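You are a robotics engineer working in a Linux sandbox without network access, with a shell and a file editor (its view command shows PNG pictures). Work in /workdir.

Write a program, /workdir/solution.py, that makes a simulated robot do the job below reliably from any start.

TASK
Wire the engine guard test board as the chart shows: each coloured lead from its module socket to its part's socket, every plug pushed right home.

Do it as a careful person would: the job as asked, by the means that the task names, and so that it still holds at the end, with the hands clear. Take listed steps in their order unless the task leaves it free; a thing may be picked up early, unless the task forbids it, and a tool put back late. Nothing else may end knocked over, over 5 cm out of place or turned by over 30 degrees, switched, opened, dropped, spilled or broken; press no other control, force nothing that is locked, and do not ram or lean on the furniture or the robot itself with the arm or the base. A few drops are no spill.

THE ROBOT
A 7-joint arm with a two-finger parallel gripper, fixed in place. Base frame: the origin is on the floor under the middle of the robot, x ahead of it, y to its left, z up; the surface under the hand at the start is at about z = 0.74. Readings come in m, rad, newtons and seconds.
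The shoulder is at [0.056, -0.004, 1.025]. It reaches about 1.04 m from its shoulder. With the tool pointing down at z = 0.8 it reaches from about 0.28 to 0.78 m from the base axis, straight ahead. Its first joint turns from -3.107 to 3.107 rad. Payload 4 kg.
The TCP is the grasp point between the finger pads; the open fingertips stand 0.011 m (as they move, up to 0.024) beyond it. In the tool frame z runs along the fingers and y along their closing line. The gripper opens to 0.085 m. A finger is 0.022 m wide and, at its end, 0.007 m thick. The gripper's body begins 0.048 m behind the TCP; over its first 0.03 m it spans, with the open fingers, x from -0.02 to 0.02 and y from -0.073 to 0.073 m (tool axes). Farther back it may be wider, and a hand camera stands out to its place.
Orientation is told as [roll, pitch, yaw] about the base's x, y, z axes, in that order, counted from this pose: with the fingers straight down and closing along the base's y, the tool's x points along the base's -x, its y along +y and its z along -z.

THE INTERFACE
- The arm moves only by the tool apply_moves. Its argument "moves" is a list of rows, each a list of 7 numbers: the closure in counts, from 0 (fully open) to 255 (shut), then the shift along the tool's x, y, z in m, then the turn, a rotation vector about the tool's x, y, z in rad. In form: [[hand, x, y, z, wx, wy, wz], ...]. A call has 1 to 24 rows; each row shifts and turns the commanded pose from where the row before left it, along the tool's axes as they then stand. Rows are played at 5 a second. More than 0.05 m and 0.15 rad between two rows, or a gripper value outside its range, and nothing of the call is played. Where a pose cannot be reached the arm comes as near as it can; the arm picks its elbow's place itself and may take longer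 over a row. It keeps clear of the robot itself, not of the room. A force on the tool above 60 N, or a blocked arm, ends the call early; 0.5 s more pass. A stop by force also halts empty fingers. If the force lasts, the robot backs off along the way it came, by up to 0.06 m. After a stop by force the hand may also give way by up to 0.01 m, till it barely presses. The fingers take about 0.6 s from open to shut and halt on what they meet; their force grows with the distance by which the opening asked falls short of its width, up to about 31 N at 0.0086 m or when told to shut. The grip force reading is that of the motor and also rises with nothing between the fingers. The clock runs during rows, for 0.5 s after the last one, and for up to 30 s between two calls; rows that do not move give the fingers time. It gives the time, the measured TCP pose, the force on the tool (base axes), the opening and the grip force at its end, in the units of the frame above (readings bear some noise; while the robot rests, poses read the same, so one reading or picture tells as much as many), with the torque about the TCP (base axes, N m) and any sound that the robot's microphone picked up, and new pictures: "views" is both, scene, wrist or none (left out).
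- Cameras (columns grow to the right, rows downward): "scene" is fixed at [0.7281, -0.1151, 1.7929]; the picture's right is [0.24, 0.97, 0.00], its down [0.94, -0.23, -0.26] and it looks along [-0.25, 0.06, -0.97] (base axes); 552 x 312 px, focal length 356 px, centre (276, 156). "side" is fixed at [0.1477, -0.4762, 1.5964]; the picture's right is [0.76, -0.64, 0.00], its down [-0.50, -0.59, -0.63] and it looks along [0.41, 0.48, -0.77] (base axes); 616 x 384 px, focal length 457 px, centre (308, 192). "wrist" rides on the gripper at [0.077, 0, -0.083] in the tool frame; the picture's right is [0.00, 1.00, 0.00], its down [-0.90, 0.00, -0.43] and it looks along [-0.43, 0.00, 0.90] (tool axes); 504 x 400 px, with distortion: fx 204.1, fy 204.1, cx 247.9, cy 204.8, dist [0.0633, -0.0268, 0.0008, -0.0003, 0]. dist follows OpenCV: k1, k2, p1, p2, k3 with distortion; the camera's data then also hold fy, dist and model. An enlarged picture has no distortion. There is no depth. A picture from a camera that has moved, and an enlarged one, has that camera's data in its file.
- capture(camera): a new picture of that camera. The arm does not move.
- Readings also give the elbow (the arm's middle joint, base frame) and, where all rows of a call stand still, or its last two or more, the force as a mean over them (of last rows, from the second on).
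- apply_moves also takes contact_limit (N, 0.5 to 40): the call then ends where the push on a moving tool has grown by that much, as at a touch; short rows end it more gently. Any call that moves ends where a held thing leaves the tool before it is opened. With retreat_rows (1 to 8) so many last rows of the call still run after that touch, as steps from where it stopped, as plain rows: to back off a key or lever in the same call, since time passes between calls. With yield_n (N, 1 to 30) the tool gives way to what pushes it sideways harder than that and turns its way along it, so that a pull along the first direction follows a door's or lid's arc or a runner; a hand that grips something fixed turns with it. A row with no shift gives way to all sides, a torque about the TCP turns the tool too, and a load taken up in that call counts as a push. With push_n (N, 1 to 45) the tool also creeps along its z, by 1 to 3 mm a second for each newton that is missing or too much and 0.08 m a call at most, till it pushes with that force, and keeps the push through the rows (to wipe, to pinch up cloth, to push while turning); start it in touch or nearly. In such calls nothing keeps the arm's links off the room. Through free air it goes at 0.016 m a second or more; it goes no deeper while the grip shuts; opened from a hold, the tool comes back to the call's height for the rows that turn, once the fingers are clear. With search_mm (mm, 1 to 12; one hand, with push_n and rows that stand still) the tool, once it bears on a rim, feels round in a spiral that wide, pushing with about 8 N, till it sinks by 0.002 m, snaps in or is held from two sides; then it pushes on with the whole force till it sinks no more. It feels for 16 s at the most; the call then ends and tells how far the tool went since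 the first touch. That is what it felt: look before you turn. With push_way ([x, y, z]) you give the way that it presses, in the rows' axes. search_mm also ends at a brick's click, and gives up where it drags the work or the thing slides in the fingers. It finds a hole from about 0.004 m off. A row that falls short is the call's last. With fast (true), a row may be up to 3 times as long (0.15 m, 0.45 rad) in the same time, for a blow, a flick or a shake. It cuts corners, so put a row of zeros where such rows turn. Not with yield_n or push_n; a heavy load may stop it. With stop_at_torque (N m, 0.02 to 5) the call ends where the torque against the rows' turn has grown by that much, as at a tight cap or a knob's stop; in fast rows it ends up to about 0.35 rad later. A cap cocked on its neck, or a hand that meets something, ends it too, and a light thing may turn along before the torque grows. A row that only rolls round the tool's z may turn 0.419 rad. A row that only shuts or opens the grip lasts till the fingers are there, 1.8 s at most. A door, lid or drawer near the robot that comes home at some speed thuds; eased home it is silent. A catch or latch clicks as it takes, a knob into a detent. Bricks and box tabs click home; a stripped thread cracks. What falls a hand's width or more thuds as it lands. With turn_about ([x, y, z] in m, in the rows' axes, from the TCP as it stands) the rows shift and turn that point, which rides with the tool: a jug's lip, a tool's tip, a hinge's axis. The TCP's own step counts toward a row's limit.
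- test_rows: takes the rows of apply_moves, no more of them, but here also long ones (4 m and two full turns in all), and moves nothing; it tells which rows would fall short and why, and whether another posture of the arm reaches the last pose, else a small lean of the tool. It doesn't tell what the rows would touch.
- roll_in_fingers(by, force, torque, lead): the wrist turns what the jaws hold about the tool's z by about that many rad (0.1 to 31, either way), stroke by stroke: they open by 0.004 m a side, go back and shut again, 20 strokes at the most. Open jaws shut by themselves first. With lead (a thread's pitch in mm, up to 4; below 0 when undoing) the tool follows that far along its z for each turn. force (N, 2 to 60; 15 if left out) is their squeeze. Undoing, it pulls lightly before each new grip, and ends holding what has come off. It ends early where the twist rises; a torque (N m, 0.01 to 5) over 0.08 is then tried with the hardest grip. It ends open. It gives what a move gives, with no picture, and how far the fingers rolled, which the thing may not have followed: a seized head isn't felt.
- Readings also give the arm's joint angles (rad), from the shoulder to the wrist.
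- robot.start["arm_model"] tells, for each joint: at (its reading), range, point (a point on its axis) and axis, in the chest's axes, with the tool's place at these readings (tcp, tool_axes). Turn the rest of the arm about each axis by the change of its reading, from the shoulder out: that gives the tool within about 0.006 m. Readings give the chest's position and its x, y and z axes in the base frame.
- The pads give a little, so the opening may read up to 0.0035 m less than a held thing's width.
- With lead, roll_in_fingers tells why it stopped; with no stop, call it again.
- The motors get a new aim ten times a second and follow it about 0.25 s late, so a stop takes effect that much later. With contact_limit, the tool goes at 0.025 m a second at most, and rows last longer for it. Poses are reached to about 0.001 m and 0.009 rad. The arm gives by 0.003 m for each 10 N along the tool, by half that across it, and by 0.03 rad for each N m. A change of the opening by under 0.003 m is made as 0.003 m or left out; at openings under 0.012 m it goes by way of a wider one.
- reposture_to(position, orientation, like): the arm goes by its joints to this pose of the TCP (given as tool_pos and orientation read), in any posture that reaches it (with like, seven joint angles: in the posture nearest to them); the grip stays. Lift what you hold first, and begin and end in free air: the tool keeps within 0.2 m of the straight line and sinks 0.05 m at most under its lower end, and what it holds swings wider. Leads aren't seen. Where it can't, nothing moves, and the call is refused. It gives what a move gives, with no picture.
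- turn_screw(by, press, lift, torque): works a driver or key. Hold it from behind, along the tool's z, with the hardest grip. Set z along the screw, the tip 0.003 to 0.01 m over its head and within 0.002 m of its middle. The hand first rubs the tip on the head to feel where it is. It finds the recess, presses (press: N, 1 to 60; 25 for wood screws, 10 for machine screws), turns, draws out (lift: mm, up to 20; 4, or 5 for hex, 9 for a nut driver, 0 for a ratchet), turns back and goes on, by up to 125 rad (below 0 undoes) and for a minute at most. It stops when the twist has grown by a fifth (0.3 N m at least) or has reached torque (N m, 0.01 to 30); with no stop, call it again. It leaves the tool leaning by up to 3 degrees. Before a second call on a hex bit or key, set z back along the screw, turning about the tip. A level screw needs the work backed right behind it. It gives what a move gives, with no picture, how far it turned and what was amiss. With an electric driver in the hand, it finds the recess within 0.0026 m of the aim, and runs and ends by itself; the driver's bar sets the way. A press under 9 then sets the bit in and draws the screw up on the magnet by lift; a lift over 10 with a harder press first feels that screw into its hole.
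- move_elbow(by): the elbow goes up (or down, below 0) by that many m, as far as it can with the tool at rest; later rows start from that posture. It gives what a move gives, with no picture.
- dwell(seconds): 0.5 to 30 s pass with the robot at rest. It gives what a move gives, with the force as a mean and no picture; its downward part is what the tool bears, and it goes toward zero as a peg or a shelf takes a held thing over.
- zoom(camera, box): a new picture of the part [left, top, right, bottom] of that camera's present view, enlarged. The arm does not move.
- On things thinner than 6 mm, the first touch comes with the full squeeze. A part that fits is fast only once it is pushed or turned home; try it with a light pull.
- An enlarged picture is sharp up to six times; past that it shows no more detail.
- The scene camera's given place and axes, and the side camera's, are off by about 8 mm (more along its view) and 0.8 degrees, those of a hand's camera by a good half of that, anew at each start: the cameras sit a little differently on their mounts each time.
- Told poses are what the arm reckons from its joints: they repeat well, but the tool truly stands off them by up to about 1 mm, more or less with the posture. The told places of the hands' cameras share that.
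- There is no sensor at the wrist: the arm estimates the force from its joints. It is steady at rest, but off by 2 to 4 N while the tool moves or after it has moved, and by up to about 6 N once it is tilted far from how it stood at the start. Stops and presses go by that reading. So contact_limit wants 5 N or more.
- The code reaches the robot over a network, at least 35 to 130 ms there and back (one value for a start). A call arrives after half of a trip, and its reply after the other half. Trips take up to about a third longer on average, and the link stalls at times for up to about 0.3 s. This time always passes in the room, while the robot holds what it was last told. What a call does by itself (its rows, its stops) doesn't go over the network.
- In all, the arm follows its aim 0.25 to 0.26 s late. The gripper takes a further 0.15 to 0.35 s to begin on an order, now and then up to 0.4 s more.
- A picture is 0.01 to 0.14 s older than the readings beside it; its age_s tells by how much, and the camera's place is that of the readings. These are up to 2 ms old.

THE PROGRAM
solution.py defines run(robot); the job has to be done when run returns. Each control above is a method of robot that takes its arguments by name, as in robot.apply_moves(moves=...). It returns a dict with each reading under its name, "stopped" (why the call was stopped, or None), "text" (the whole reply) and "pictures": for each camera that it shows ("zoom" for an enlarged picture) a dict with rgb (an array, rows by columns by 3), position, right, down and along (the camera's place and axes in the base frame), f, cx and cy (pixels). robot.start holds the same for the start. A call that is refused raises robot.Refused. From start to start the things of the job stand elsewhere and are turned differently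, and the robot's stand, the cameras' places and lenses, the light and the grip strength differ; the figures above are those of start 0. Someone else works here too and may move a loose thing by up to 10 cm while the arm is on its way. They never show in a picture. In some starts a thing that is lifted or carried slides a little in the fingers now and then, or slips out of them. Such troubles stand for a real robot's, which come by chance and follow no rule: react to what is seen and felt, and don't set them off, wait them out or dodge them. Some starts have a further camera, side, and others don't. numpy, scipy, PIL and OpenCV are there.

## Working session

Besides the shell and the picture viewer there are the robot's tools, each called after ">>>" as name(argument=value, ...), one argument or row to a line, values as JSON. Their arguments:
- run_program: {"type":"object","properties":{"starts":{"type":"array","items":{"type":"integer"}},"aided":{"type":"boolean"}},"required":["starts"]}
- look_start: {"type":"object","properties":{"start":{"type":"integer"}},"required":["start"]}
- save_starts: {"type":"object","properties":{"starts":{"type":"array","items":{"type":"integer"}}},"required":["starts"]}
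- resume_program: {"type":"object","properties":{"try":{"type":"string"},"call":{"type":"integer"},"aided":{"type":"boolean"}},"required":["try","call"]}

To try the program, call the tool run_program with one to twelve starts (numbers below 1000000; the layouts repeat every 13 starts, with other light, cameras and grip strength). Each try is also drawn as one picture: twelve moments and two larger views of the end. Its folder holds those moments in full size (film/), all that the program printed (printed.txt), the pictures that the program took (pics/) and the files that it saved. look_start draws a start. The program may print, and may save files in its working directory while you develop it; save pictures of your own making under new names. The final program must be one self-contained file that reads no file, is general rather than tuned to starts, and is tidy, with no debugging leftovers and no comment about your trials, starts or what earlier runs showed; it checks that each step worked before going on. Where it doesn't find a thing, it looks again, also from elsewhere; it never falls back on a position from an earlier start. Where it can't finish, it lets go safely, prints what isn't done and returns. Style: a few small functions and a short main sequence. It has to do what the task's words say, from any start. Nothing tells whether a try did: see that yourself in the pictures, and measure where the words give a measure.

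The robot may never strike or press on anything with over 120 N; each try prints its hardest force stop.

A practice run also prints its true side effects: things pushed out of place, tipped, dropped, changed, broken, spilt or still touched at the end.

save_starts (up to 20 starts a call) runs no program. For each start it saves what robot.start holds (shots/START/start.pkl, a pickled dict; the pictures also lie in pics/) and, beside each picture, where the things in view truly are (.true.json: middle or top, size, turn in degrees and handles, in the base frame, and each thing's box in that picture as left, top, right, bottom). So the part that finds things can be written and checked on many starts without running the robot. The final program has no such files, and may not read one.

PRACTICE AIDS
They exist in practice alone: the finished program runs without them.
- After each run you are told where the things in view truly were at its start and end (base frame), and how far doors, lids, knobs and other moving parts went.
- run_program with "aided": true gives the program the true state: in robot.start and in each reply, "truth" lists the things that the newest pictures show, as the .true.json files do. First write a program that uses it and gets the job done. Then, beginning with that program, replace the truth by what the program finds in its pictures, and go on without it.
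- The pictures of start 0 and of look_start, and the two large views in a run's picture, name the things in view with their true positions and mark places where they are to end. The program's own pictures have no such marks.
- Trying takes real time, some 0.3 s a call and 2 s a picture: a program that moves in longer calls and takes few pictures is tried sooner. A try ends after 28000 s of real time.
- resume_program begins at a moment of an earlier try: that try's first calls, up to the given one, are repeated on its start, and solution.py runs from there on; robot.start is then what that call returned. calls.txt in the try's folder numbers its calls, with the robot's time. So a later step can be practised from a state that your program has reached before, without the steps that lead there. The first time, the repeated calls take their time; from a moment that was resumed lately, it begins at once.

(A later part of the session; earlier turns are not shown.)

```bash
cd /workdir && sed -n 480,900p solution.py
```

```text
        local = self.board.local(points)
        index = np.clip((local[..., :2] + MAP_HALF) * 1000, 0, len(self.heights) - 1).astype(int)
        return index[..., 0], index[..., 1], local[..., 2]

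    def room(self, points):
        """How high each point is above it."""
        i, j, z = self.cells(points)
        return z - self.heights[i, j]

    def hand_room(self, tool, width):
        return min(self.room(tool.point(points)).min() for points in hand_points(width))

    def with_balls(self, centres, radius):
        offsets = plane_grid(np.zeros(3), (radius, radius), 0.0007).reshape(-1, 3)
        offsets = offsets[np.linalg.norm(offsets, axis=1) < radius]
        offsets[:, 2] = np.sqrt(radius ** 2 - np.sum(offsets ** 2, 1))
        i, j, z = self.cells(np.reshape(centres, (-1, 1, 3)) + offsets)
        heights = self.heights.copy()
        np.maximum.at(heights, (i, j), z.astype(np.float32))
        return Ground(self.board, heights)

    def lowered(self, depth):
        return Ground(self.board, self.heights - depth)

    def widened(self, margin):
        return Ground(self.board, cv2.dilate(self.heights, np.ones((2 * int(margin * 1000) + 1,) * 2, np.uint8)))


class Bench:
    """What is known of the table: the board, the chart and where the plugs were last seen."""

    def __init__(self, board, views):
        self.board, self.table_z = board, board.at[2] - BOARD_HEIGHT
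        patch = plane_grid(board.point([-0.02, 0.0, 0.0]), (0.05, 0.1), 0.004)
        self.grey = np.nanmedian([v.sample(v.rgb.astype(np.float32), patch, np.nan) for v in views], (0, 1, 2))
        self.holes = board.point(np.r_[SOCKETS, RACK_HOLES])
        self.last_seen = {colour: [] for colour in COLOURS}
        self.wiring, self.missed, self.laid = None, [], []
        self.tiles, self.racked, self.plugged, self.unseated = {}, {}, {}, {}
        self.vain_presses = [0] * len(SOCKETS)
        self.set_chart(board.times(CHART_PLACE))

    def set_chart(self, chart):
        self.chart = chart
        self.fixtures = [Box(self.board, *fixture) for fixture in FIXTURES + [TABLE]] + [Box(chart, *CHART_SHEET)]
        heights = np.full((int(2000 * MAP_HALF),) * 2, -BOARD_HEIGHT, np.float32)
        for low, high, _ in FIXTURES + SURROUNDINGS:
            (i, j), (k, m) = ((np.array([low[:2], high[:2]]) + MAP_HALF) * 1000).round().astype(int)
            heights[i:k, j:m] = np.maximum(heights[i:k, j:m], high[2])
        sheet = chart.point(plane_grid(np.mean(CHART_SHEET[:2], 0), np.ptp(CHART_SHEET[:2], axis=0)[:2] / 2, 0.003))
        self.bare = Ground(self.board, heights).with_balls(sheet, 0.004)
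        self.airspace = self.bare.widened(0.015)

    def partner(self, socket):
        """The socket at the other end of this one's lead."""
        return next(i for i, colour in enumerate(self.wiring) if i != socket and colour == self.wiring[socket])

    def anchored(self, socket):
        return self.partner(socket) in self.plugged

    def strike_off(self, socket):
        """Notes that the plug in this socket has to be put in anew."""
        self.plugged.pop(socket, None)
        self.unseated[self.wiring[socket]] = [self.holes[socket] + PLUG_LENGTH / 2 * UP]

    def alike(self, colour, wary):
        """The fixed things that could be mistaken for this colour's lead; the board is one only for the wary."""
        return [box for box in self.fixtures[0 if wary else 1:] if colour in box.alike]

    def distance(self, points):
        """How far points are from the nearest fixed thing."""
        return np.min([box.distance(points) for box in self.fixtures], 0)

    def ground(self, but=None):
        """The height map with the standing plugs, but for one at this place."""
        holes = [plug.at for plug in self.plugged.values()] + [self.board.point(RACK_HOLES[i]) for i in self.racked]
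        tops = [hole + 0.022 * UP for hole in holes if but is None or np.linalg.norm((hole - but)[:2]) > 0.008]
        return self.bare.with_balls(tops, 0.01)

    def passable(self, poses):
        """Whether the nearly shut hand passes over all fixed things on its way through these poses."""
        return all(self.bare.hand_room(pose, 0.03) > 0.02 for pose in path(poses, 0.04))

    def clear(self, pose):
        """Whether the open hand is well away from everything here."""
        x, _, z = self.board.local(pose.point(hand_points(WIDE_OPEN)[1])).T
        return self.airspace.hand_room(pose, WIDE_OPEN) > 0.02 and not np.any((x > SHELF[0]) & (z > SHELF[1]))


def route(arm, bench, goal):
    """Poses that lead to the goal clear of the furniture and within the arm's reach, or None."""
    for up, back in ((0.0, 0.0), (0.05, 0.0), (0.06, 0.08), (0.1, 0.18)):
        shift = up * UP - back * bench.board.axes[:, 0]
        goals = [arm.aim.moved(shift), goal.moved(shift), goal] if up else [goal]
        if all(map(bench.clear, path([arm.aim, *goals], 0.03))) and arm.can(goals):
            return goals
    return None


def look(arm, bench, point, eye, span):
    """An enlarged picture of `point` taken from `eye`, or None if the camera can't get there."""
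    for pose in itertools.islice(filter(bench.clear, arm.viewing_poses(point, eye, span)), 0, 20, 3):
        goals = route(arm, bench, pose)
        if goals and arm.go(*goals, rest=2):
            return arm.zoom(point, span)
    return None


def match_chart(bench, views):
    """The chart's frame and the colour of each of its dots, or None where the views leave doubt."""
    painted, blots, rng = [c for c in COLOURS if c != "white"], [], np.random.default_rng(0)
    for view in views:
        image, open_sight = view.balanced(bench.grey), view.ranges(hand_boxes(view.tool, view.width)[:7], 0.003) > 1
        blots.append(np.dstack([thickness(likeness(image, colour) * open_sight) for colour in painted]))

    def radii(view, blot, dots):
        return view.sample(blot, dots) * np.linalg.norm(dots - view.camera.at, axis=-1) / view.f

    chart = bench.board.times(CHART_PLACE)
    for scale in (1.0, 0.2, 0.05):
        x, y, yaw = scale * rng.uniform(-1, 1, (3, 20000, 1)) * np.reshape([0.06, 0.1, 0.3], (3, 1, 1))
        at, axes = chart.at + np.hstack([x, y, 0 * x]), turn(yaw * UP) @ chart.axes
        dots = at[:, None] + CHART_DOTS @ axes.transpose(0, 2, 1)
        best = sum(radii(v, cv2.GaussianBlur(b.max(-1), (0, 0), 2), dots).sum(1) for v, b in zip(views, blots)).argmax()
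        chart = Frame(at[best], axes[best])
    sizes = np.max([[radii(v, b[..., k].copy(), dots[best][None])[0] for k in range(len(painted))]
                    for v, b in zip(views, blots)], 0)
    wiring = [painted[size.argmax()] if size.max() > 0.004 else "white" for size in sizes.T]
    return (chart, wiring) if sorted(wiring[:6]) == sorted(wiring[6:]) == sorted(COLOURS) else None


def read_chart(arm, bench):
    """The lead colour that the chart shows for each socket, or None."""
    views = []
    for eye in ((-0.07, 0.0, 0.3), (-0.08, 0.1, 0.26), (-0.08, -0.1, 0.26), (-0.14, 0.0, 0.24), (-0.02, 0.0, 0.34)):
        views += filter(None, [look(arm, bench, bench.chart.at, bench.board.point(eye), 0.58)])
        found = views and (match_chart(bench, views[-1:]) or match_chart(bench, views))
        if found:
            bench.set_chart(found[0])
            return found[1]
    return None


# ---------------------------------------------------------------- finding plugs

Sighting = namedtuple("Sighting", "plug standing views")


def plug_box(plug):
    return Box(plug, (-0.008, -0.008, -PLUG_LENGTH - 0.001), (0.008, 0.008, 0.001))


def upright(hole, sleeve=0.0):
    """The frame of a plug that is home in a hole."""
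    return Frame(hole, turn(UP * sleeve) @ turn([np.pi, 0.0, 0.0]))


def top_seen(view, mask, hole):
    """How much of the mask lies where the top face of a plug in this hole would be."""
    return view.sample(mask, plane_grid(hole + PLUG_LENGTH * UP, (0.0045, 0.0045), 0.001)).mean()


def outline(at, axes, eye):
    """Points on the outlines of plugs (at: n x 3, axes: n x 3 x 3) as seen from `eye`, and outward normals.
    The last eight are on the sleeve."""
    fillet, taper = 0.0011, 0.013
    arc, heights = np.linspace(0.2, np.pi - 0.2, 11)[:, None], np.linspace(-0.002, -0.026, 10)[:, None]
    at, sleeve, axis = at[:, None], axes[:, None, :, 0], axes[:, None, :, 2]
    points, normals = [], []
    for way, z in ((1, -fillet), (-1, fillet - PLUG_LENGTH)):
        sight = unit(at + z * axis - eye)
        facing = np.sum(axis * sight, -1, keepdims=True)
        side = unit(np.cross(axis, sight))
        normal = unit(side * abs(facing) * np.cos(arc) + way * np.cross(sight, side) * np.sin(arc))
        rim = side * np.cos(arc) - way * np.sign(facing) * np.cross(side, axis) * np.sin(arc)
        points.append(at + z * axis + (PLUG_RADIUS + taper * z - fillet) * rim + fillet * normal)
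        normals.append(normal)
    cylinders = ((axis, PLUG_RADIUS + taper * heights, at + heights * axis),
                 (sleeve, SLEEVE_RADIUS, at + SLEEVE_Z * axis + np.linspace(0.01, 0.016, 4)[:, None] * sleeve))
    for line, size, middles in cylinders:
        side = unit(np.cross(line, middles - eye))
        points += [middles + size * side, middles - size * side]
        normals += [side, -side]
    return np.concatenate(points, 1), np.concatenate(normals, 1)


def lead_mask(bench, view, colour):
    """How much each pixel looks like this colour's lead. Over the board, only a pinker tint tells the white one."""
    image = view.balanced(bench.grey)
    mask = likeness(image, colour)
    pale = colour == "white" and (mask > 0) & (view.ranges(bench.fixtures[:1], 0.001) < 1)
    if np.sum(pale) > 5000:
        red, green, blue = cv2.GaussianBlur(image, (0, 0), 1.5)[pale].T
        tint = np.sqrt(red * blue) / green
        mask[pale] *= ramp(tint - np.median(tint), 0.008, 0.008)
    return mask


class Silhouette:
    """What one view shows of the plugs of one colour, but for the `known` ones."""

    def __init__(self, bench, view, colour, known=()):
        self.view, self.image = view, view.balanced(bench.grey)
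        self.free = view.ranges(bench.fixtures + hand_boxes(view.tool, view.width + 0.003)[:7])
        self.mask = lead_mask(bench, view, colour) * (view.ranges(map(plug_box, known)) > self.free - 0.001)
        self.soft = cv2.GaussianBlur(self.mask, (0, 0), view.f / 250)

    def visible(self, points):
        return self.view.sample(self.free, points) > np.linalg.norm(points - self.view.camera.at, axis=-1) - 0.004

    def contrast(self, at, axes, gap):
        """For each plug pose and outline point, how much more of the colour lies inside than outside."""
        points, normals = outline(at, axes, self.view.camera.at)
        inside, outside = (self.view.sample(self.soft, points + g * normals) for g in (-gap, gap))
        return np.where(self.visible(points), inside * (1.25 - outside), 0.4)

    def edges(self, plug, search):
        """The outline's points and normals, how far out the picture has each edge, and how clear it is."""
        points, normals = (a[0] for a in outline(plug.at[None], plug.axes[None], self.view.camera.at))
        steps = np.arange(-search - 0.0008, search + 0.00085, 0.0001)
        lines = points[:, None] + steps[:, None] * normals[:, None]
        colours, mask = np.sqrt(self.view.sample(self.image, lines) + 0.02), self.view.sample(self.mask, lines)
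        change = colours[:, 10:-6] - colours[:, 6:-10]
        slope = np.linalg.norm(change - 0.7 * change.mean(-1, keepdims=True), axis=-1)
        clear = slope * (0.03 + mask[:, :-16]) * (1.3 - mask[:, 16:]) * (1 - 0.4 * (steps[8:-8] / search) ** 2)
        near = slope ** 4 * (abs(np.arange(slope.shape[1]) - clear.argmax(1)[:, None]) <= 3) + 1e-15
        weights = np.clip(clear.max(1) / 0.02 - 0.15, 0, 1) * self.visible(points + 0.001 * normals)
        return points, normals, near @ steps[8:-8] / near.sum(1), weights


def blobs(bench, view, colour, known=(), wary=True):
    """Rough places of the things in a view that have this colour and a plug's thickness, the thickest first.
    A wary search leaves out white ones over the board."""
    floor = view.ranges(bench.fixtures)
    alike = bench.alike(colour, wary) + hand_boxes(view.tool, view.width)[:7]
    mask = lead_mask(bench, view, colour) * (view.ranges(alike + [*map(plug_box, known)], 0.003) > floor)
    radius = thickness(mask) * (np.minimum(floor, 1) - 0.015) / view.f
    _, patch = cv2.connectedComponents((radius > 0.003).astype(np.uint8))
    radius[np.isin(patch, patch[radius > 0.016])] = 0
    radius = cv2.GaussianBlur(radius, (0, 0), 0.002 * view.f / np.median(floor))
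    places = []
    while radius.max() > 0.0036:
        row, column = np.unravel_index(radius.argmax(), radius.shape)
        places.append(view.camera.at + view.ray([column, row]) * (floor[row, column] - 0.011))
        cv2.circle(radius, (int(column), int(row)), int(0.022 * view.f / floor[row, column]), 0, -1)
    return places


def best_poses(shapes, at, axes, gap, count, part=slice(0, -8)):
    score = sum(s.contrast(at, axes, gap)[:, part].mean(1) for s in shapes)
    return [Frame(at[i], axes[i]) for i in np.argsort(-score)[:count]]


def scatter(plug, shift, swing, count, rng):
    """Poses round a plug's, turned about its middle; the first is its own."""
    noise = rng.normal(size=(count, 6)) * (np.arange(count) > 0)[:, None]
    axes = plug.axes @ turn(swing * noise[:, 3:] * [1, 1, 0])
    return plug.point(PLUG_MIDDLE) + shift * noise[:, :3] - axes @ PLUG_MIDDLE, axes


def with_sleeve(shapes, plug, flips=(0, np.pi)):
    """The same body, with its pin and sleeve on the sides where the pictures show the sleeve."""
    axes = np.array([plug.axes @ turn([flip, 0, 0]) @ turn(UP * angle)
                     for flip in flips for angle in np.arange(0, 2 * np.pi, 0.13)])
    return best_poses(shapes, plug.point(PLUG_MIDDLE) - axes @ PLUG_MIDDLE, axes, 0.0013, 1, slice(-8, None))[0]


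def snap(shapes, plug, stiffness=np.zeros((6, 6))):
    """Moves a plug's outline onto the pictures' edges, against a stiffness that holds it where it is.
    Gives the pose and the share of the edges in sight that agree."""
    start, damping = plug, np.diag([0.1] * 3 + [2e-5] * 3 + [3])
    stiffness = np.pad(stiffness, (0, 1))
    for search in (0.002, 0.002, 0.0014, 0.001, 0.001, 0.0007):
        points, normals, gaps, clear = map(np.concatenate, zip(*(s.edges(plug, search) for s in shapes)))
        normals = normals @ plug.axes
        slopes = np.c_[normals, np.cross(plug.local(points), normals), np.ones(len(gaps))]
        change, pull = np.zeros(7), stiffness @ np.r_[plug.change_to(start), 0.0]
        for _ in range(5):
            weighted = slopes.T * clear / (1 + (4 * (gaps - slopes @ change) / search) ** 2)
            change = np.linalg.solve(weighted @ slopes + damping + stiffness, weighted @ gaps + pull)
        plug = plug.nudged(change[:6])
    return plug, np.sum((abs(gaps - slopes @ change) < 0.0004) * clear) / max(len(gaps), 25 * len(shapes))


def standing_plug(shapes, hole):
    """The plug that the views show standing in this hole, or None; and how sure that is."""
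    outs = np.arange(-0.002, 0.017, 0.0005)
    scores = np.array([[top_seen(s.view, s.mask, hole + out * UP) for s in shapes] for out in outs])
    at, axes = hole + outs[:, None] * UP, np.tile(upright(hole).axes, (len(outs), 1, 1))
    plug = with_sleeve(shapes, best_poses(shapes, at, axes, 0.0012, 1, slice(11, 22))[0], [0])
    plug, agreeing = snap(shapes, plug, np.diag([20, 20, 0, 0.02, 0.02, 0]))
    has_top = scores.mean(1).max() > 0.55 and scores.min(1).max() > 0.25
    return (plug, agreeing + 0.27) if has_top and agreeing > 0.13 else (None, 0)


def lying_plug(bench, shapes, near):
    """The plug that the views show near this place, or None; and how sure that is."""
    rng = np.random.default_rng(0)
    grid = near + np.mgrid[-10:11, -10:11, -10:21].transpose(1, 2, 3, 0) * 0.002
    depth = [np.where(s.visible(grid), s.view.sample(thickness(s.mask), grid) / s.view.f
                      * np.linalg.norm(grid - s.view.camera.at, axis=-1), 0.003) for s in shapes]
    core = np.mean(np.minimum(depth, PLUG_RADIUS), 0) - 0.04 * np.linalg.norm((grid - near)[..., :2], axis=-1)
    core[bench.distance(grid) < 0.004] = -1
    middles = grid.reshape(-1, 3)[rng.choice(np.argsort(-core.ravel())[:80], 3000)]
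    axes = Rotation.random(3000, random_state=0).as_matrix()
    guesses = best_poses(shapes, middles - axes @ PLUG_MIDDLE, axes, 0.002, 5)
    for shift, swing in ((0.003, 0.2), (0.002, 0.12), (0.001, 0.08), (0.0006, 0.04)):
        guesses = [best_poses(shapes, *scatter(g, shift, swing, 100, rng), 0.0015, 1)[0] for g in guesses]
    plug, agreeing = max((snap(shapes, with_sleeve(shapes, g)) for g in guesses), key=lambda fit: fit[1])
    return (plug, agreeing) if agreeing > 0.37 else (None, 0)


def close_views(arm, bench, point, span=0.11, height=0.2):
    """Enlarged pictures of a place from four sides, each as slanting as the things round it allow.
    Near the board the hand keeps higher, as wired leads arch up there."""
    x, y, _ = bench.board.local(point)
    height, views = max(height, 0.27 * (x > -0.25 and abs(y) < 0.21)), []
    for side in (0, 1, 2, 3):
        for slant in (0.65, 0.4, 0.15):
            way = bench.board.axes @ (UP + np.tan(slant) * level(side * np.pi / 2))
            eye = point + way * max(bench.table_z + height - point[2], 0.16)
            hidden = bench.distance(point + np.arange(0.008, 0.2, 0.002)[:, None] * way).min() < 0.002
            view = None if hidden and slant > 0.2 else look(arm, bench, point, eye, span)
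            if view:
                views.append(view)
                break
    return views


def examine(arm, bench, colour, place, known):
    """A close look at a place where a plug seems to be; gives the sighting or None."""
    views = close_views(arm, bench, place)
    if len(views) < 2:
        return None
    shapes = [Silhouette(bench, view, colour, known) for view in views]
    fits = [standing_plug(shapes, hole) for hole in bench.holes if np.linalg.norm((hole - place)[:2]) < 0.025]
    plug, _ = max(fits + [lying_plug(bench, shapes, place)], key=lambda fit: fit[1])
    if plug is None or any(plug_box(other).distance(plug.point(PLUG_MIDDLE)) < 0.003 for other in known):
        return None
    return Sighting(plug, bench.distance(plug.point(PIN_TIP)) < -0.004 and plug.axes[2, 2] < -0.9, views)


def survey(arm, bench, tile, aside=0.0):
    """Looks over one part of the table and notes which plugs stand in the holes that it shows well."""
    x, y = tile
    middle = bench.board.point([x, y, -BOARD_HEIGHT])
    view = look(arm, bench, middle, bench.board.point([x - 0.03 - aside, 0.78 * y + np.copysign(aside, y), 0.31]), 0.44)
    if view:
        image = view.balanced(bench.grey)
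        masks = {colour: likeness(image, colour) for colour in COLOURS}
        bench.tiles[tile] = view, masks
        for index, hole in enumerate(bench.board.point(RACK_HOLES)):
            if np.linalg.norm(hole - middle) < 0.2:
                bench.racked[index] = max(COLOURS, key=lambda colour: top_seen(view, masks[colour], hole))
                if top_seen(view, masks[bench.racked[index]], hole) < 0.6:
                    del bench.racked[index]
    return view


def likely_places(bench, view, colour, known):
    """Where plugs of this colour seem to be: first those in the racks, then the loose ones in this view."""
    racked = [upright(bench.board.point(RACK_HOLES[i])) for i, c in bench.racked.items() if c == colour]
    return [plug.point(PLUG_MIDDLE) for plug in racked] + blobs(bench, view, colour, known + racked)


def find_plugs(arm, bench, colour, count):
    """Sightings of up to `count` plugs of this colour that aren't wired yet. If there is none, it looks again
    from elsewhere."""
    found, examined, wired = [], [], list(bench.plugged.values())

    def remoteness(tile):
        return min([np.linalg.norm(bench.board.local(p)[:2] - tile) for p in bench.last_seen[colour]], default=0)

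    def places():
        yield from bench.unseated.get(colour, [])
        for aside in (0.0, 0.06):
            for tile in sorted(TILES, key=remoteness):
                view = survey(arm, bench, tile, aside)
                yield from likely_places(bench, view, colour, wired + [s.plug for s in found])[:4] if view else []
            if found:
                break
            view = survey(arm, bench, BOARD_TILE, aside)
            yield from blobs(bench, view, colour, wired, wary=False)[:4] if view else []

    for place in places():
        taken = [plug_box(s.plug).distance(place) < 0.008 for s in found]
        if not any(taken + [np.linalg.norm(place - other) < 0.012 for other in examined]):
            examined.append(place)
            found += filter(None, [examine(arm, bench, colour, place, wired + [s.plug for s in found])])
        if len(found) == count:
            break
    bench.last_seen[colour] = [s.plug.at for s in found] or examined[:2] + bench.last_seen[colour][-1:]
    return found


# ---------------------------------------------------------------- planning

Grasp = namedtuple("Grasp", "cost tool held opening thickness from_plug", defaults=[0.0])
Plan = namedtuple("Plan", "grasp onward end tether seat", defaults=[None])


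@functools.lru_cache
def grips(slant):
    """Places of the TCP in a plug's frame for fingers that slant so much to its pin, and how firmly each holds."""
    axes, tip = turn([0.0, slant, 0.0]), fingertip(2 * PLUG_RADIUS)
    ends = np.array([[x, 0.0, z] for x in np.arange(-0.014, 0.0141, 0.001) for z in np.arange(-0.028, -0.001, 0.001)])
    x, _, z = np.moveaxis((np.arange(-0.027, 0, 0.001)[:, None] * UP - ends[:, None]) @ axes, -1, 0)
    within = np.minimum(0.011 - abs(x), -z)
    hold = np.minimum(np.clip(within / 0.003, 0, 1).sum(1), 13) + 300 * np.minimum(within.max(1), 0.009)
    good = (hold > 6) & (ends[:, 2] + 0.011 * abs(np.sin(slant)) < -0.002)
    return (ends - tip * axes[:, 2])[good], hold[good]


def carve(bench, views, middle, half, wary=True):
    """For each lead colour, the points round `middle` where the views that can tell all show it."""
    ticks = np.arange(-half, half, 0.002)
    grid = np.stack(np.meshgrid(ticks, ticks, np.arange(0.002, 0.04 + half, 0.002)), -1).reshape(-1, 3)
    grid += [middle[0], middle[1], bench.table_z]
    votes = np.zeros((len(grid), len(COLOURS)), np.int8)
    for view in views:
        free = view.ranges(bench.fixtures + hand_boxes(view.tool, view.width + 0.003)[:7])
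```

```bash
cd /workdir && sed -n 900,1170p solution.py
```

```text
        free = view.ranges(bench.fixtures + hand_boxes(view.tool, view.width + 0.003)[:7])
        verdict = np.dstack([np.where(cv2.dilate(lead_mask(bench, view, colour), np.ones((3, 3))) < 0.5, -9,
                                      view.ranges(bench.alike(colour, wary), 0.002) > free)
                             for colour in COLOURS])
        column, row = (np.clip(view.project(grid), -1, free.shape[::-1]).round().astype(int) + 1).T
        seen = np.pad(free, 1)[row, column] > np.linalg.norm(grid - view.camera.at, axis=1) - 0.003
        votes[seen] += np.pad(verdict, ((1, 1), (1, 1), (0, 0))).astype(np.int8)[row[seen], column[seen]]
    clouds = [grid[filled] for filled in votes.T >= min(3, len(views))]
    return {colour: points[bench.distance(points) > 0.001] for colour, points in zip(COLOURS, clouds)}


def strays(bench, sighting):
    """A height map of the cords and other plugs round a plug."""
    plug = sighting.plug
    points = np.concatenate(list(carve(bench, sighting.views, plug.point(PLUG_MIDDLE), 0.044).values()))
    own = plug.point([[0, 0, z] for z in np.arange(-0.026, 0, 0.002)] + [[0.006, 0, SLEEVE_Z], [0.012, 0, SLEEVE_Z]])
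    apart = np.linalg.norm((points[:, None] - own)[..., :2], axis=-1).min(1) > 0.009
    return Ground(bench.board, np.full_like(bench.bare.heights, -1)).with_balls(points[apart], 0.0015)


def grasps(bench, sighting, rng):
    """The ways to take a plug that leave the hand room, the best first."""
    plug, soft, found = sighting.plug, strays(bench, sighting), []
    sleeve = plug.point([[x, 0.0, SLEEVE_Z] for x in np.arange(0.008, SLEEVE_END + 0.003, 0.002)])
    hard = bench.ground(but=plug.at).widened(0.001).lowered(0.0007).with_balls(sleeve, SLEEVE_RADIUS + 0.0003)
    level_roll = heading(np.cross(UP, plug.axes[:, 2]) @ plug.axes) - np.pi / 2
    for roll, slant in itertools.product(level_roll + np.arange(24) * np.pi / 12, np.radians(SLANTS)):
        rolled = plug.axes @ turn(UP * roll)
        axes, (places, holds) = rolled @ turn([0.0, slant, 0.0]), grips(slant)
        places = plug.at + places @ rolled.T
        if axes[2, 2] > -0.55 or abs(axes[2, 1]) > 0.52 or not in_reach(Frame(places[0], axes)):
            continue
        for opening, penalty in ((0.03, 0), (0.021, 2)):
            fingers = np.r_[hand_points(opening)[0], hand_points(2 * PLUG_RADIUS)[0]] @ axes.T
            free = np.flatnonzero(hard.room(places[:, None] + fingers[np.argsort(fingers[:, 2])[:60]]).min(1) > 0)
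            free = free[hard.room(places[free, None] + fingers).min(1, initial=1) > 0]
            if len(free):
                costs = np.sqrt(np.sum(soft.room(places[free, None] + fingers) < 0, 1)) - holds[free]
                tool = Frame(places[free[costs.argmin()]], axes)
                if hard.hand_room(tool, opening) > 0:
                    cost = costs.min() + penalty + 12 * abs(axes[2, 1]) + 4 * (1 + axes[2, 2]) + rng.uniform(0, 1.5)
                    found.append(Grasp(cost, tool, tool.inverse().times(plug), opening, PLUG_GRIP))
    return sorted(found, key=lambda grasp: grasp.cost)


def cord_stretches(points, plugs, rng):
    """Thin, straight stretches among the points: their middles, directions and distances along the cord from a plug."""
    nodes = np.r_[plugs, rng.permutation(points)[:200]]
    gaps = np.linalg.norm(nodes[:, None] - nodes, axis=-1)
    lengths = dijkstra(gaps + 4 * np.maximum(gaps - 0.018, 0), indices=range(len(plugs)), min_only=True)[len(plugs):]
    for point, length in zip(nodes[len(plugs):], lengths - lengths.min(initial=9.0)):
        stretch = points[np.linalg.norm(points - point, axis=1) < 0.016]
        middle = stretch.mean(0)
        spread, ways = np.linalg.eigh((stretch - middle).T @ (stretch - middle) / len(stretch))
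        if len(stretch) > 20 and spread[2] > 0.0075 ** 2 and spread[1] < 0.0026 ** 2:
            yield middle, ways[:, 2], length


def cord_grasps(bench, clouds, colour, rng):
    """The ways to pinch this colour's cord and no other, the best first: near a plug, so that the two hang apart."""
    ground, tip, found = bench.ground().widened(0.002), fingertip(0.0), []
    others = np.concatenate([points for c, points in clouds.items() if c != colour])
    virtual_plug = Frame(np.array([PLUG_LENGTH / 2, 0.0, 0.016]), turn([0.0, np.pi / 2, 0.0]))
    for middle, along, from_plug in cord_stretches(clouds[colour], bench.last_seen[colour], rng):
        outward = (level(heading(middle)), np.sign(along @ middle) * along)
        leans = [lean * way for lean in (0.0, 0.3, 0.6, -0.35) for way in outward]
        for lean, sign in itertools.product(leans[1:], (1, -1)):
            z = unit(lean * [1, 1, 0] - UP)
            y = sign * unit(np.cross(z, along))
            tool = Frame(middle - (tip - 0.012) * z, np.c_[np.cross(y, z), y, z])
            if abs(z @ along) > 0.75 or not in_reach(tool):
                continue
            tool = tool.moved(max(0.0, -0.0015 - ground.hand_room(tool, 0.024)) * UP)
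            cord = tool.local(middle + np.linspace(-0.012, 0.012, 25)[:, None] * along)
            hold = np.clip((tip - cord[:, 2]) / 0.006, 0, 1) @ (abs(cord[:, :2]) < [0.011, 0.005]).all(1)
            span = Box(tool, (-0.014, -0.028, tip - 0.045), (0.014, 0.028, tip + 0.004))
            own = clouds[colour][np.linalg.norm(np.cross(clouds[colour] - middle, along), axis=1) > 0.006]
            crowding = 4 * np.sqrt(np.sum(span.distance(others) < 0)) + np.sqrt(np.sum(span.distance(own) < 0))
            cost = crowding - min(hold, 12) + 5 * np.linalg.norm(lean) + 120 * min(from_plug, 0.2) + rng.uniform(0, 2)
            found += [Grasp(cost, tool, virtual_plug, 0.024, CORD_GRIP, from_plug)] * int(hold > 3)
    return sorted(found, key=lambda grasp: grasp.cost)


def sleeve_grasps(bench, plug):
    """The ways to pinch a plug by its sleeve, which need no room beside its body, the best first."""
    body = plug.point(np.linspace(-0.004, -0.024, 11)[:, None] * UP)
    ground = bench.ground().widened(0.001).lowered(0.0015).with_balls(body, PLUG_RADIUS + 0.001)
    end, tip, found = plug.point([SLEEVE_END, 0.0, SLEEVE_Z]), fingertip(0.0), []
    for way, lean, aside in itertools.product(np.arange(24) * np.pi / 12, (0.0, 0.4), np.linspace(-0.008, 0.008, 5)):
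        axes = tool_axes(-lean * level(heading(end) + np.pi / 2), way)
        tool = Frame(end - axes @ [aside, 0.0, tip - 0.008], axes)
        tool = tool.moved(-min(0.0, ground.hand_room(tool, 0.021), ground.hand_room(tool, 2 * SLEEVE_RADIUS)) * UP)
        depth, skew = tip - tool.local(end)[2], abs(axes[:, 1] @ plug.axes[:, 0])
        if depth > 0.002 and skew < 0.35 and in_reach(tool):
            cost = 10 * skew + 5 * lean - 1000 * depth + 200 * abs(aside)
            found.append(Grasp(cost, tool, tool.inverse().times(plug), 0.021, SLEEVE_GRIP))
    return sorted(found, key=lambda grasp: grasp.cost)


def stage(bench, socket):
    """The place in front of a part's socket where its lead's other plug is to wait."""
    return bench.board.point([-0.31, 1.6 * SOCKETS[socket][1], -BOARD_HEIGHT])


def lane(bench, socket):
    """Points along the way from a part's socket to its waiting place."""
    return np.linspace(stage(bench, socket), bench.holes[socket], 6)[:4]


def curl(bench, sighting, colour):
    """The way round (1: anticlockwise from above) that a standing plug's cord bends where it leaves the sleeve."""
    cord = carve(bench, sighting.views, sighting.plug.at, 0.06, wary=False)[colour]
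    points = sighting.plug.local(cord) - [SLEEVE_END, 0.0, SLEEVE_Z]
    points = points[points[:, 0] > 0]
    if len(points) < 2:
        return 1.0
    piece = fclusterdata(points, 0.003, criterion="distance")
    return np.copysign(1, -points[piece == piece[np.linalg.norm(points, axis=1).argmin()], 1].mean())


def stands_in(bench, sighting, socket):
    return sighting.standing and np.linalg.norm(sighting.plug.at - bench.holes[socket]) < 0.02


def pinched(bench, socket, views):
    """If another lead's cord runs under the plug in this socket, the socket of that lead's end to be moved."""
    rim = bench.holes[socket] + 0.002 * UP + 0.0105 * np.array([[level(a) for a in np.arange(0, 2 * np.pi, 0.1)]])
    shares = {None: 0.03}
    for other, colour in zip(MODULE_SOCKETS, bench.wiring):
        if colour != bench.wiring[socket]:
            share = np.sort([view.sample(lead_mask(bench, view, colour), rim) for view in views], 0)[1].mean()
            shares[other if bench.anchored(other) else bench.partner(other)] = share / (3 if colour == "white" else 1)
    return max(shares, key=shares.get)


def seats(bench, socket, grasp, ground, unwind):
    """The frames, with their costs, in which a grasped plug can go into a socket: with its cord towards the robot,
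    or turned on by about `unwind` to take a loop of cord off its pin."""
    sleeve = heading(-bench.board.axes[:, 0]) - 0.4 * np.sign(SOCKETS[socket][1]) * (socket in PART_SOCKETS)
    sleeve = heading(grasp.tool.axes @ grasp.held.axes[:, 0]) + unwind if unwind else sleeve
    for turned in (0.0, 0.3, -0.3, 0.6, -0.6, 0.9, -0.9):
        seat = upright(bench.holes[socket], sleeve + turned)
        tool = seat.times(grasp.held.inverse())
        right_way = unwind * (lean_and_spin(tool)[1] - lean_and_spin(grasp.tool)[1]) >= 0
        if right_way and tool.axes[2, 2] < -0.55 and in_reach(tool) and ground.hand_room(tool, RELEASE_OPENING) > 0.001:
            yield 4 * abs(turned) + 10 * (1 + tool.axes[2, 2]), seat


def free_spots(bench, grasp, tether):
    """Places on the open table that leave a grasped cord nearly straight from `tether`, and their costs."""
    spots = bench.board.point(plane_grid(np.array([-0.11, 0.02, -BOARD_HEIGHT]), (0.23, 0.37), 0.02).reshape(-1, 3))
    slack = 0.255 - min(grasp.from_plug, 0.11) - np.linalg.norm(spots - tether, axis=1)
    good = (bench.bare.widened(0.045).room(spots) > -0.001) & (slack > 0) & (slack < 0.16)
    spots, costs = spots[good], 1.3 * slack[good] + 1.1 * np.linalg.norm(spots[good] - grasp.tool.at, axis=1)
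    for socket in bench.plugged:
        if not bench.anchored(socket) and np.linalg.norm(bench.holes[socket] - tether) > 0.01:
            costs += 3 * np.clip(0.06 - np.linalg.norm(spots[:, None] - lane(bench, socket), axis=-1).min(1), 0, 1)
    around = spots[:, None] + plane_grid(np.zeros(3), (0.04, 0.04), 0.003).reshape(-1, 3)
    clutter = [view.sample(np.max(list(masks.values()), 0), around).mean(1) for view, masks in bench.tiles.values()]
    return spots, costs + np.max(clutter, 0, initial=0)


def layings(bench, grasp, tether):
    """Tool poses that lay a grasped plug on the table, the best first: turned so that it can be taken again for
    plugging in, but little, with its sleeve towards `tether`, so that the cord lets it lie, and not as before."""
    held, ground = grasp.held, bench.ground()
    slant = np.arctan2(held.axes[0, 2], held.axes[2, 2])
    side = 1 if slant > -0.1 else -1
    spots, costs = free_spots(bench, grasp, tether)
    pins = np.arange(0, 2 * np.pi, np.pi / 18)
    turns = np.array([tilted(pin + (side < 0) * np.pi, np.clip(side * np.pi / 2 - slant, -0.65, 0.85)) for pin in pins])
    costs = costs[:, None] - 0.1 * unit(tether - spots) @ (turns @ held.axes[:, 0]).T
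    costs -= 0.15 * turns @ held.axes[:, 2] @ grasp.tool.axes @ held.axes[:, 2]
    for before in bench.laid:
        costs += np.outer(np.clip(0.5 - 3 * np.linalg.norm(spots - before.at, axis=1), 0, 1),
                          np.clip(turns @ held.axes[:, 2] @ before.axes[:, 2], 0, 1))
    ends = held.point([[0, 0, PIN_LENGTH], [0, 0, 0], [0, 0, -PLUG_LENGTH], [SLEEVE_END, 0, SLEEVE_Z]])
    lowest = min(np.min(hand_points(2 * PLUG_RADIUS)[0] @ turns[0, 2]),
                 np.min(ends @ turns[0, 2] - [0.002, 0.007, 0.007, 0.005]))
    for i, j in zip(*np.unravel_index(np.argsort(costs, axis=None), costs.shape)):
        tool = Frame(spots[i] - turns[j] @ held.point(PLUG_MIDDLE) * [1, 1, 0] + (0.002 - lowest) * UP, turns[j])
        poses = [tool] + [Frame(spots[i] + 0.028 * UP, tilted(pins[j] + off, lean))
                          for off, lean in ((-0.2, 0.97), (0.2, 0.97), (0, 0.5))]
        if all(map(in_reach, poses)) and all(ground.hand_room(pose, 0.03) > 0 for pose in poses):
            yield tool


def aloft(bench, point, height, like=None):
    """A pose in reach with the TCP at this height over the board's top, above `point` or on its near side;
    where it can be, turned like another."""
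    x, y, _ = bench.board.local(point)
    lean, spin = lean_and_spin(like) if like else (np.zeros(2), 0.0)
    for back in np.arange(0.0, 0.3, 0.03):
        at = bench.board.point([min(x, 0.09) - back, y, height])
        for pose in itertools.chain((Frame(at, tool_axes(lean * share, spin)) for share in (1, 0.5)),
                                    leaning_poses(at, np.zeros(3), spin)):
            if posture(pose)[1] > 0.05 and bench.clear(pose):
                return pose
    return PARKED


def hoisting(bench, mate, landing, end):
    """Poses that take a lead up until its other plug hangs free, and then set that plug down at `landing`."""
    return [aloft(bench, mate, 0.2), aloft(bench, mate, 0.42),
            aloft(bench, landing, 0.42, end), aloft(bench, landing, 0.27, end)]


def worth_trying(bench, grasp):
    """Whether no grasp like this one has missed, and few others at this place."""
    near = [tool.change_to(grasp.tool) for tool in bench.missed if np.linalg.norm(tool.at - grasp.tool.at) < 0.025]
    return len(near) < 3 and all(np.linalg.norm(change[3:]) > 0.3 for change in near)


def tether_of(bench, socket):
    """Where the other end of this socket's lead is plugged in, or else is to wait."""
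    return bench.holes[bench.partner(socket)] if bench.anchored(socket) else stage(bench, socket)


def plug_plans(bench, socket, seen, rng, aside):
    """What could be done next with a lead's plugs, the best first: to plug one in, unless it is to go aside,
    or else to lay one better."""
    standing, ground, options = [s for s in seen if s.standing], bench.ground(), []
    for sighting in standing or seen:
        mate = next((s for s in seen if s is not sighting), sighting).plug.at
        looped = bench.anchored(socket) and stands_in(bench, sighting, socket)
        unwind = UNWINDING * curl(bench, sighting, bench.wiring[socket]) if looped else 0.0
        found = [grasp for grasp in grasps(bench, sighting, rng) if worth_trying(bench, grasp)]
        options += [(grasp.cost + LAY_COST, grasp, mate, None) for grasp in found[:6]]
        for grasp in found[:80 if looped else 40] * (len(standing) < 2 and not aside):
            options += [(grasp.cost + cost, grasp, mate, seat)
                        for cost, seat in itertools.islice(seats(bench, socket, grasp, ground, unwind), 2)]
    for _, grasp, mate, seat in sorted(options, key=lambda option: option[0]):
        tether = mate if len(standing) == 2 else tether_of(bench, socket)
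        for end in [seat.times(grasp.held.inverse())] if seat else itertools.islice(layings(bench, grasp, tether), 3):
            held_fast = bench.anchored(socket) or len(standing) == 2
            lift = [end.moved(HOVER * UP)] if held_fast else hoisting(bench, mate, tether, end)
            yield Plan(grasp, lift + [end.moved(0.065 * UP)], end, tether, seat)


def pinches(arm, bench, colour, seen, rng):
    """Lists of ways to pinch a lead: by its cord, near where its plugs were seen, and at last by a plug's sleeve."""
    for outward, place in itertools.product((0.04, -0.05), sorted(bench.last_seen[colour], key=np.linalg.norm)[:3]):
        middle = np.r_[place[:2] + outward * unit((place - bench.board.at)[:2]), bench.table_z + 0.04]
        views = close_views(arm, bench, middle, 0.26, 0.28)
        if len(views) > 1:
            yield cord_grasps(bench, carve(bench, views, middle, 0.1), colour, rng)
    yield from (sleeve_grasps(bench, sighting.plug) for sighting in seen if not sighting.standing)


def cord_plans(arm, bench, socket, seen, rng):
    """Plans to lift a lead in a pinch and to lay it on the open table."""
    tether, held_fast = tether_of(bench, socket), bench.anchored(socket)
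    for found in pinches(arm, bench, bench.wiring[socket], seen, rng):
        found = [grasp for grasp in found if grasp.from_plug < 0.14 or not held_fast]
        for grasp in [grasp for grasp in found if worth_trying(bench, grasp)][:8]:
            for end in itertools.islice(layings(bench, grasp, tether), 1):
                lift = [end.moved(HOVER * UP)] if held_fast else hoisting(bench, grasp.tool.at, tether, end)
                yield Plan(grasp, lift + [end.moved(0.065 * UP)], end, tether)


def first_passable(arm, bench, plans):
    """The first plan that the arm can carry out clear of the furniture, with the route to its grasp; or two Nones."""
    for plan in plans:
        over = plan.grasp.tool.moved(HOVER * UP)
        if bench.passable([over, *plan.onward]):
            goals = route(arm, bench, over)
            if goals and arm.can([*goals, plan.grasp.tool, over, *plan.onward, plan.end]):
                return plan, goals
    return None, None
```

```bash
cd /workdir && sed -n 1170,1446p solution.py
```

```text
# ---------------------------------------------------------------- handling

def holds(arm, grasp):
    return grasp.thickness[0] < arm.width < grasp.thickness[1]


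def take(arm, grasp, goals):
    """Goes to a grasp and, unless the fingers land on something, takes it; tells whether it is held."""
    arm.go(*goals)
    arm.open_to(grasp.opening)
    arm.go(grasp.tool.moved(0.02 * UP), step=0.02, rest=2)
    free = arm.force
    arm.go(grasp.tool, step=0.005, rest=2, bearing=True)
    if (arm.force - free)[2] < 12:
        arm.open_to(0.0)
    if not holds(arm, grasp):
        arm.open_to(grasp.opening)
    arm.go(grasp.tool.moved(0.03 * UP), step=0.006, rest=0, bearing=True)
    arm.go(grasp.tool.moved(HOVER * UP), step=0.02)
    return holds(arm, grasp)


def carry(arm, plan):
    """Takes what is held through a plan's poses; gives up where the lead catches on something or slips away."""
    for pose in plan.onward:
        may_tauten = pose.at[2] > arm.aim.at[2] + 0.15 or len(plan.onward) == 2
        if not arm.go(pose, step=0.03, **({"contact_limit": 12} if may_tauten else {})) or not holds(arm, plan.grasp):
            return False
    return True


def let_go(arm, opening):
    arm.open_to(opening)
    arm.go(arm.aim.moved(0.07 * UP), step=0.02)


def set_down(arm, tool):
    arm.go(tool, step=0.015, rest=2, bearing=True)
    let_go(arm, 0.03)


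def lay_aside(arm, bench, plan):
    """Lays what is held on a free part of the table near where it came from, if it can get there."""
    for tool in itertools.islice(layings(bench, plan.grasp, plan.tether), 15):
        over = tool.moved(HOVER * UP)
        if bench.passable([arm.aim, over]) and arm.can([over, tool]):
            if arm.go(over, step=0.025, contact_limit=15):
                set_down(arm, tool)
            return


def pushes(arm, home, start, most, count):
    """Pushes down towards `home` in short steps with up to about `most` N, giving way to sideways forces,
    which would jam the pin. Yields the height left and the force after each."""
    free, shift = arm.force, start * UP
    for step in range(count):
        arm.go(home.moved(shift + 0.0007 * level(2.4 * step) * (step > 4)), step=0.004, rest=2, bearing=True)
        gap, push = arm.pose.at - home.at, arm.force - free
        yield gap[2], push[2]
        shift += (0.00015 * push - 0.6 * gap) * [1, 1, 0] * (push[2] > 4) - 0.0025 * UP * (push[2] < most)


def start_pin(arm, seat, held):
    """Puts the held plug's pin into its socket as far as it goes lightly, feeling round for the hole if need be.
    The plug may have slid in the fingers, so depths count from where the pin has met the board."""
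    sideways, stops = unit(np.cross(UP, seat.times(held.inverse()).axes[:, 1])), []
    for x, y in FEELING:
        surface, touch = max(stops[-3:], default=PIN_LENGTH), 0.0
        home = seat.moved(x * sideways + y * np.cross(UP, sideways)).times(held.inverse())
        top = max(surface, PIN_LENGTH)
        arm.go(home.moved((top + 0.007) * UP), step=0.015, rest=2)
        for out, force in pushes(arm, home, top - 0.0045, 14, 10):
            touch, depth = max(touch, out * (force > 2.2)), surface - out
            if out < 0.002 or (depth > 0.0105 and force > 7) or (depth < 0.0025 and force > 9):
                break
        if touch - out > (0.002 if depth > 0.0095 else 0.0045) or (stops and depth > 0.004 and force > 7):
            arm.go(arm.pose, step=0.004, bearing=True)
            return True
        stops.append(out)
        arm.go(home.moved((max(top, out) + 0.009) * UP), step=0.01, rest=0, bearing=True)
        if out < min(stops[0], PIN_LENGTH) - 0.0022 or out < 0.003 or not arm.holding:
            break
    return False


def push_in(arm, home):
    """Pushes the held plug on till it snaps in. The pads can slide and so cushion the jolt."""
    start = arm.pose
    for gap, _ in pushes(arm, start, -0.006, 47, 16):
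        if "snap" in arm.heard or arm.reading["stopped"] or start.at[2] + gap < home.at[2]:
            break
    arm.go(arm.pose, step=0.004, bearing=True)


def felt_height(arm, bench, socket, press):
    """How far the plug in a socket stands proud to a light touch of the shut fingers, if asked after a firm press.
    The press itself tells too little, as it flattens a cord under the plug."""
    top, tips = bench.holes[socket] + PLUG_LENGTH * UP, fingertip(0.0) * UP
    home = next(itertools.chain(leaning_poses(top, tips, lean_and_spin(arm.aim)[1]), leaning_poses(top, tips, 0.0)))
    arm.go(home.moved(0.07 * UP))
    arm.open_to(0.0)
    arm.go(home.moved(0.02 * UP), step=0.02, rest=2)
    if press:
        for gap, force in pushes(arm, home, -0.006, 47, 18):
            enough = 22 if not 0.0002 < gap < 0.008 else 31 if gap < 0.003 else 45
            if gap < -0.002 or arm.reading["stopped"] or force > enough:
                break
        arm.go(home.moved(0.02 * UP), step=0.02, rest=2)
    arm.go(home.moved(-0.0035 * UP), step=0.004, rest=2, bearing=True)
    height = (arm.pose.at - home.at)[2]
    arm.go(home.moved(HOVER * UP), step=0.02)
    return height


def seen_height(arm, bench, socket):
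    """How far the plug in a socket stands proud in close views; not a number where they don't show it."""
    park(arm, bench)
    sighting = examine(arm, bench, bench.wiring[socket], bench.holes[socket] + PLUG_LENGTH / 2 * UP, [])
    park(arm, bench)
    return (sighting.plug.at - bench.holes[socket])[2] if sighting and stands_in(bench, sighting, socket) else np.nan


def press_home(arm, bench, socket):
    """Presses on the plug in a socket, unless it was home before and still is; tells whether it is home.
    Where it feels a little high, a look tells whether that is only a cord that lies on it."""
    known = socket in bench.plugged
    for press in (False, True):
        felt = felt_height(arm, bench, socket, press)
        if -0.002 < felt < 0.0008 and (press or known):
            return True
        if (0.0008 if press else 0.0015) <= felt < 0.0045:
            seen = seen_height(arm, bench, socket)
            if seen < min(felt - 0.001, 0.0008) or (known and np.isnan(seen)):
                return True
    return False


def park(arm, bench):
    """Sets down what is still held; brings the hand back over the table's near side, in the arm's plain posture."""
    if arm.holding:
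        set_down(arm, arm.aim.moved((0.025 - bench.ground().hand_room(arm.aim, 0.03)) * UP))
    arm.open_to(WIDE_OPEN)
    goals = bench and route(arm, bench, PARKED)
    if not (goals and arm.go(*goals)):
        shift = PARKED.at - arm.aim.at
        arm.play([arm.aim.moved(shift * [t ** 2, t ** 2, 2 * t - t ** 2]) for t in np.linspace(0.05, 1, 20)])
    arm.repose(PARKED)


def deliver(arm, bench, socket, plan):
    """Carries out a plan from the moment that its grasp is held. What doesn't get there is laid aside."""
    arrived = carry(arm, plan)
    arm.heard.discard("snap")
    bench.missed += [] if arrived else [plan.grasp.tool]
    if arrived and not plan.seat:
        set_down(arm, plan.end)
        bench.laid.append(plan.end.times(plan.grasp.held))
    elif arrived and start_pin(arm, plan.seat, plan.grasp.held):
        push_in(arm, plan.end)
        let_go(arm, RELEASE_OPENING)
        if press_home(arm, bench, socket):
            bench.plugged[socket], bench.laid = plan.seat, []
        else:
            bench.strike_off(socket)
            bench.vain_presses[socket] += 1
    elif arm.holding:
        arm.go(arm.aim.moved(arrived * HOVER * UP), step=0.02)
        lay_aside(arm, bench, plan)


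def work_on(arm, bench, socket, rng, aside=False):
    """One step towards a plug that is home in this socket. A plug that again and again stays proud goes aside,
    and so does another lead that lies under it."""
    colour = bench.wiring[socket]
    seen = find_plugs(arm, bench, colour, 1 if bench.anchored(socket) else 2)
    proud = [s for s in seen if stands_in(bench, s, socket) and bench.vain_presses[socket] > 1]
    park(arm, bench)
    plans = plug_plans(bench, socket, seen, rng, aside or proud), cord_plans(arm, bench, socket, seen, rng)
    plan, goals = first_passable(arm, bench, itertools.chain(*plans))
    if not plan:
        if bench.anchored(socket) and not bench.missed:
            bench.strike_off(bench.partner(socket))
        bench.missed.clear()
    elif not take(arm, plan.grasp, goals):
        bench.missed.append(plan.grasp.tool)
    else:
        bench.unseated.pop(colour, None)
        deliver(arm, bench, socket, plan)
        bench.racked = {hole: c for hole, c in bench.racked.items() if c != colour}
        bench.last_seen[colour] = [plan.tether] + [arm.aim.at] * (socket not in bench.plugged)
        if proud:
            clear_socket(arm, bench, socket, proud[0].views, rng)


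def clear_socket(arm, bench, socket, views, rng):
    bench.vain_presses[socket] = 0
    other = pinched(bench, socket, views)
    if other is not None:
        bench.strike_off(other)
        park(arm, bench)
        work_on(arm, bench, other, rng, aside=True)


def check_all(arm, bench):
    """Feels for each wired plug once more and strikes off any that is no longer home."""
    for _ in range(2):
        arm.heard.clear()
        for socket in sorted(bench.plugged):
            if not press_home(arm, bench, socket):
                bench.strike_off(socket)
        if "pop" not in arm.heard:
            break


def next_socket(bench, steps):
    """The socket to work on. The parts' row comes first: leads near the robot first, but none on top of another.
    Then the module's row: the lead that lies uppermost first. One that is begun goes on for some steps."""
    def rank(socket):
        if socket in MODULE_SOCKETS:
            return steps[socket] // 8 + 1.5, steps[socket] % 8 == 0, -list(bench.plugged).index(bench.partner(socket))
        nearness = min([bench.board.local(place)[0] for place in bench.last_seen[bench.wiring[socket]]], default=1.0)
        loose = [place for i in PART_SOCKETS if i not in bench.plugged and i != socket
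                 for place in bench.last_seen[bench.wiring[i]]]
        covers = any(np.linalg.norm(lane(bench, socket) - place, axis=1).min() < 0.08 for place in loose)
        return steps[socket] // 4, steps[socket] % 4 == 0, nearness + 0.1 * covers

    ready = [i for i in range(len(SOCKETS)) if i in PART_SOCKETS or bench.anchored(i)]
    return min((i for i in ready if i not in bench.plugged), key=rank)


def note_leads(arm, bench):
    """A first look at where each lead's plugs lie."""
    for view in filter(None, [survey(arm, bench, tile) for tile in TILES]):
        for colour in COLOURS:
            places = blobs(bench, view, colour)[:2]
            bench.last_seen[colour] += [place for place in places if bench.fixtures[0].distance(place) > 0.013]


def wire_all(arm, bench):
    """Works on one socket after another till every plug has been felt to be home."""
    rng, steps = np.random.default_rng(0), np.zeros(len(SOCKETS), int)
    while len(bench.plugged) < len(SOCKETS) and steps.sum() < MOST_STEPS:
        socket = next_socket(bench, steps)
        steps[socket] += 1
        with contextlib.suppress(arm.robot.Refused):
            work_on(arm, bench, socket, rng)
        with contextlib.suppress(arm.robot.Refused):
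            park(arm, bench)
            if len(bench.plugged) == len(SOCKETS) or "pop" in arm.heard:
                check_all(arm, bench)
                park(arm, bench)


def find_bench(arm):
    """The bench with its board measured and its chart read, or None."""
    board = spot_board(arm)
    board, views = fit_board(arm, board) if board else (None, None)
    bench = board and Bench(board, views)
    if bench:
        bench.wiring = read_chart(arm, bench)
    return bench if bench and bench.wiring else None


def run(robot):
    arm = Arm(robot)
    park(arm, None)
    bench = find_bench(arm) or find_bench(arm)
    if bench is None:
        print("Not done: the board or its chart could not be made out, so nothing is wired.")
        return park(arm, None)
    note_leads(arm, bench)
    wire_all(arm, bench)
    for socket, colour in enumerate(bench.wiring):
        if socket not in bench.plugged:
            row = "part" if socket in PART_SOCKETS else "module"
            print(f"Not done: the {colour} lead isn't home in its {row} socket.")
```

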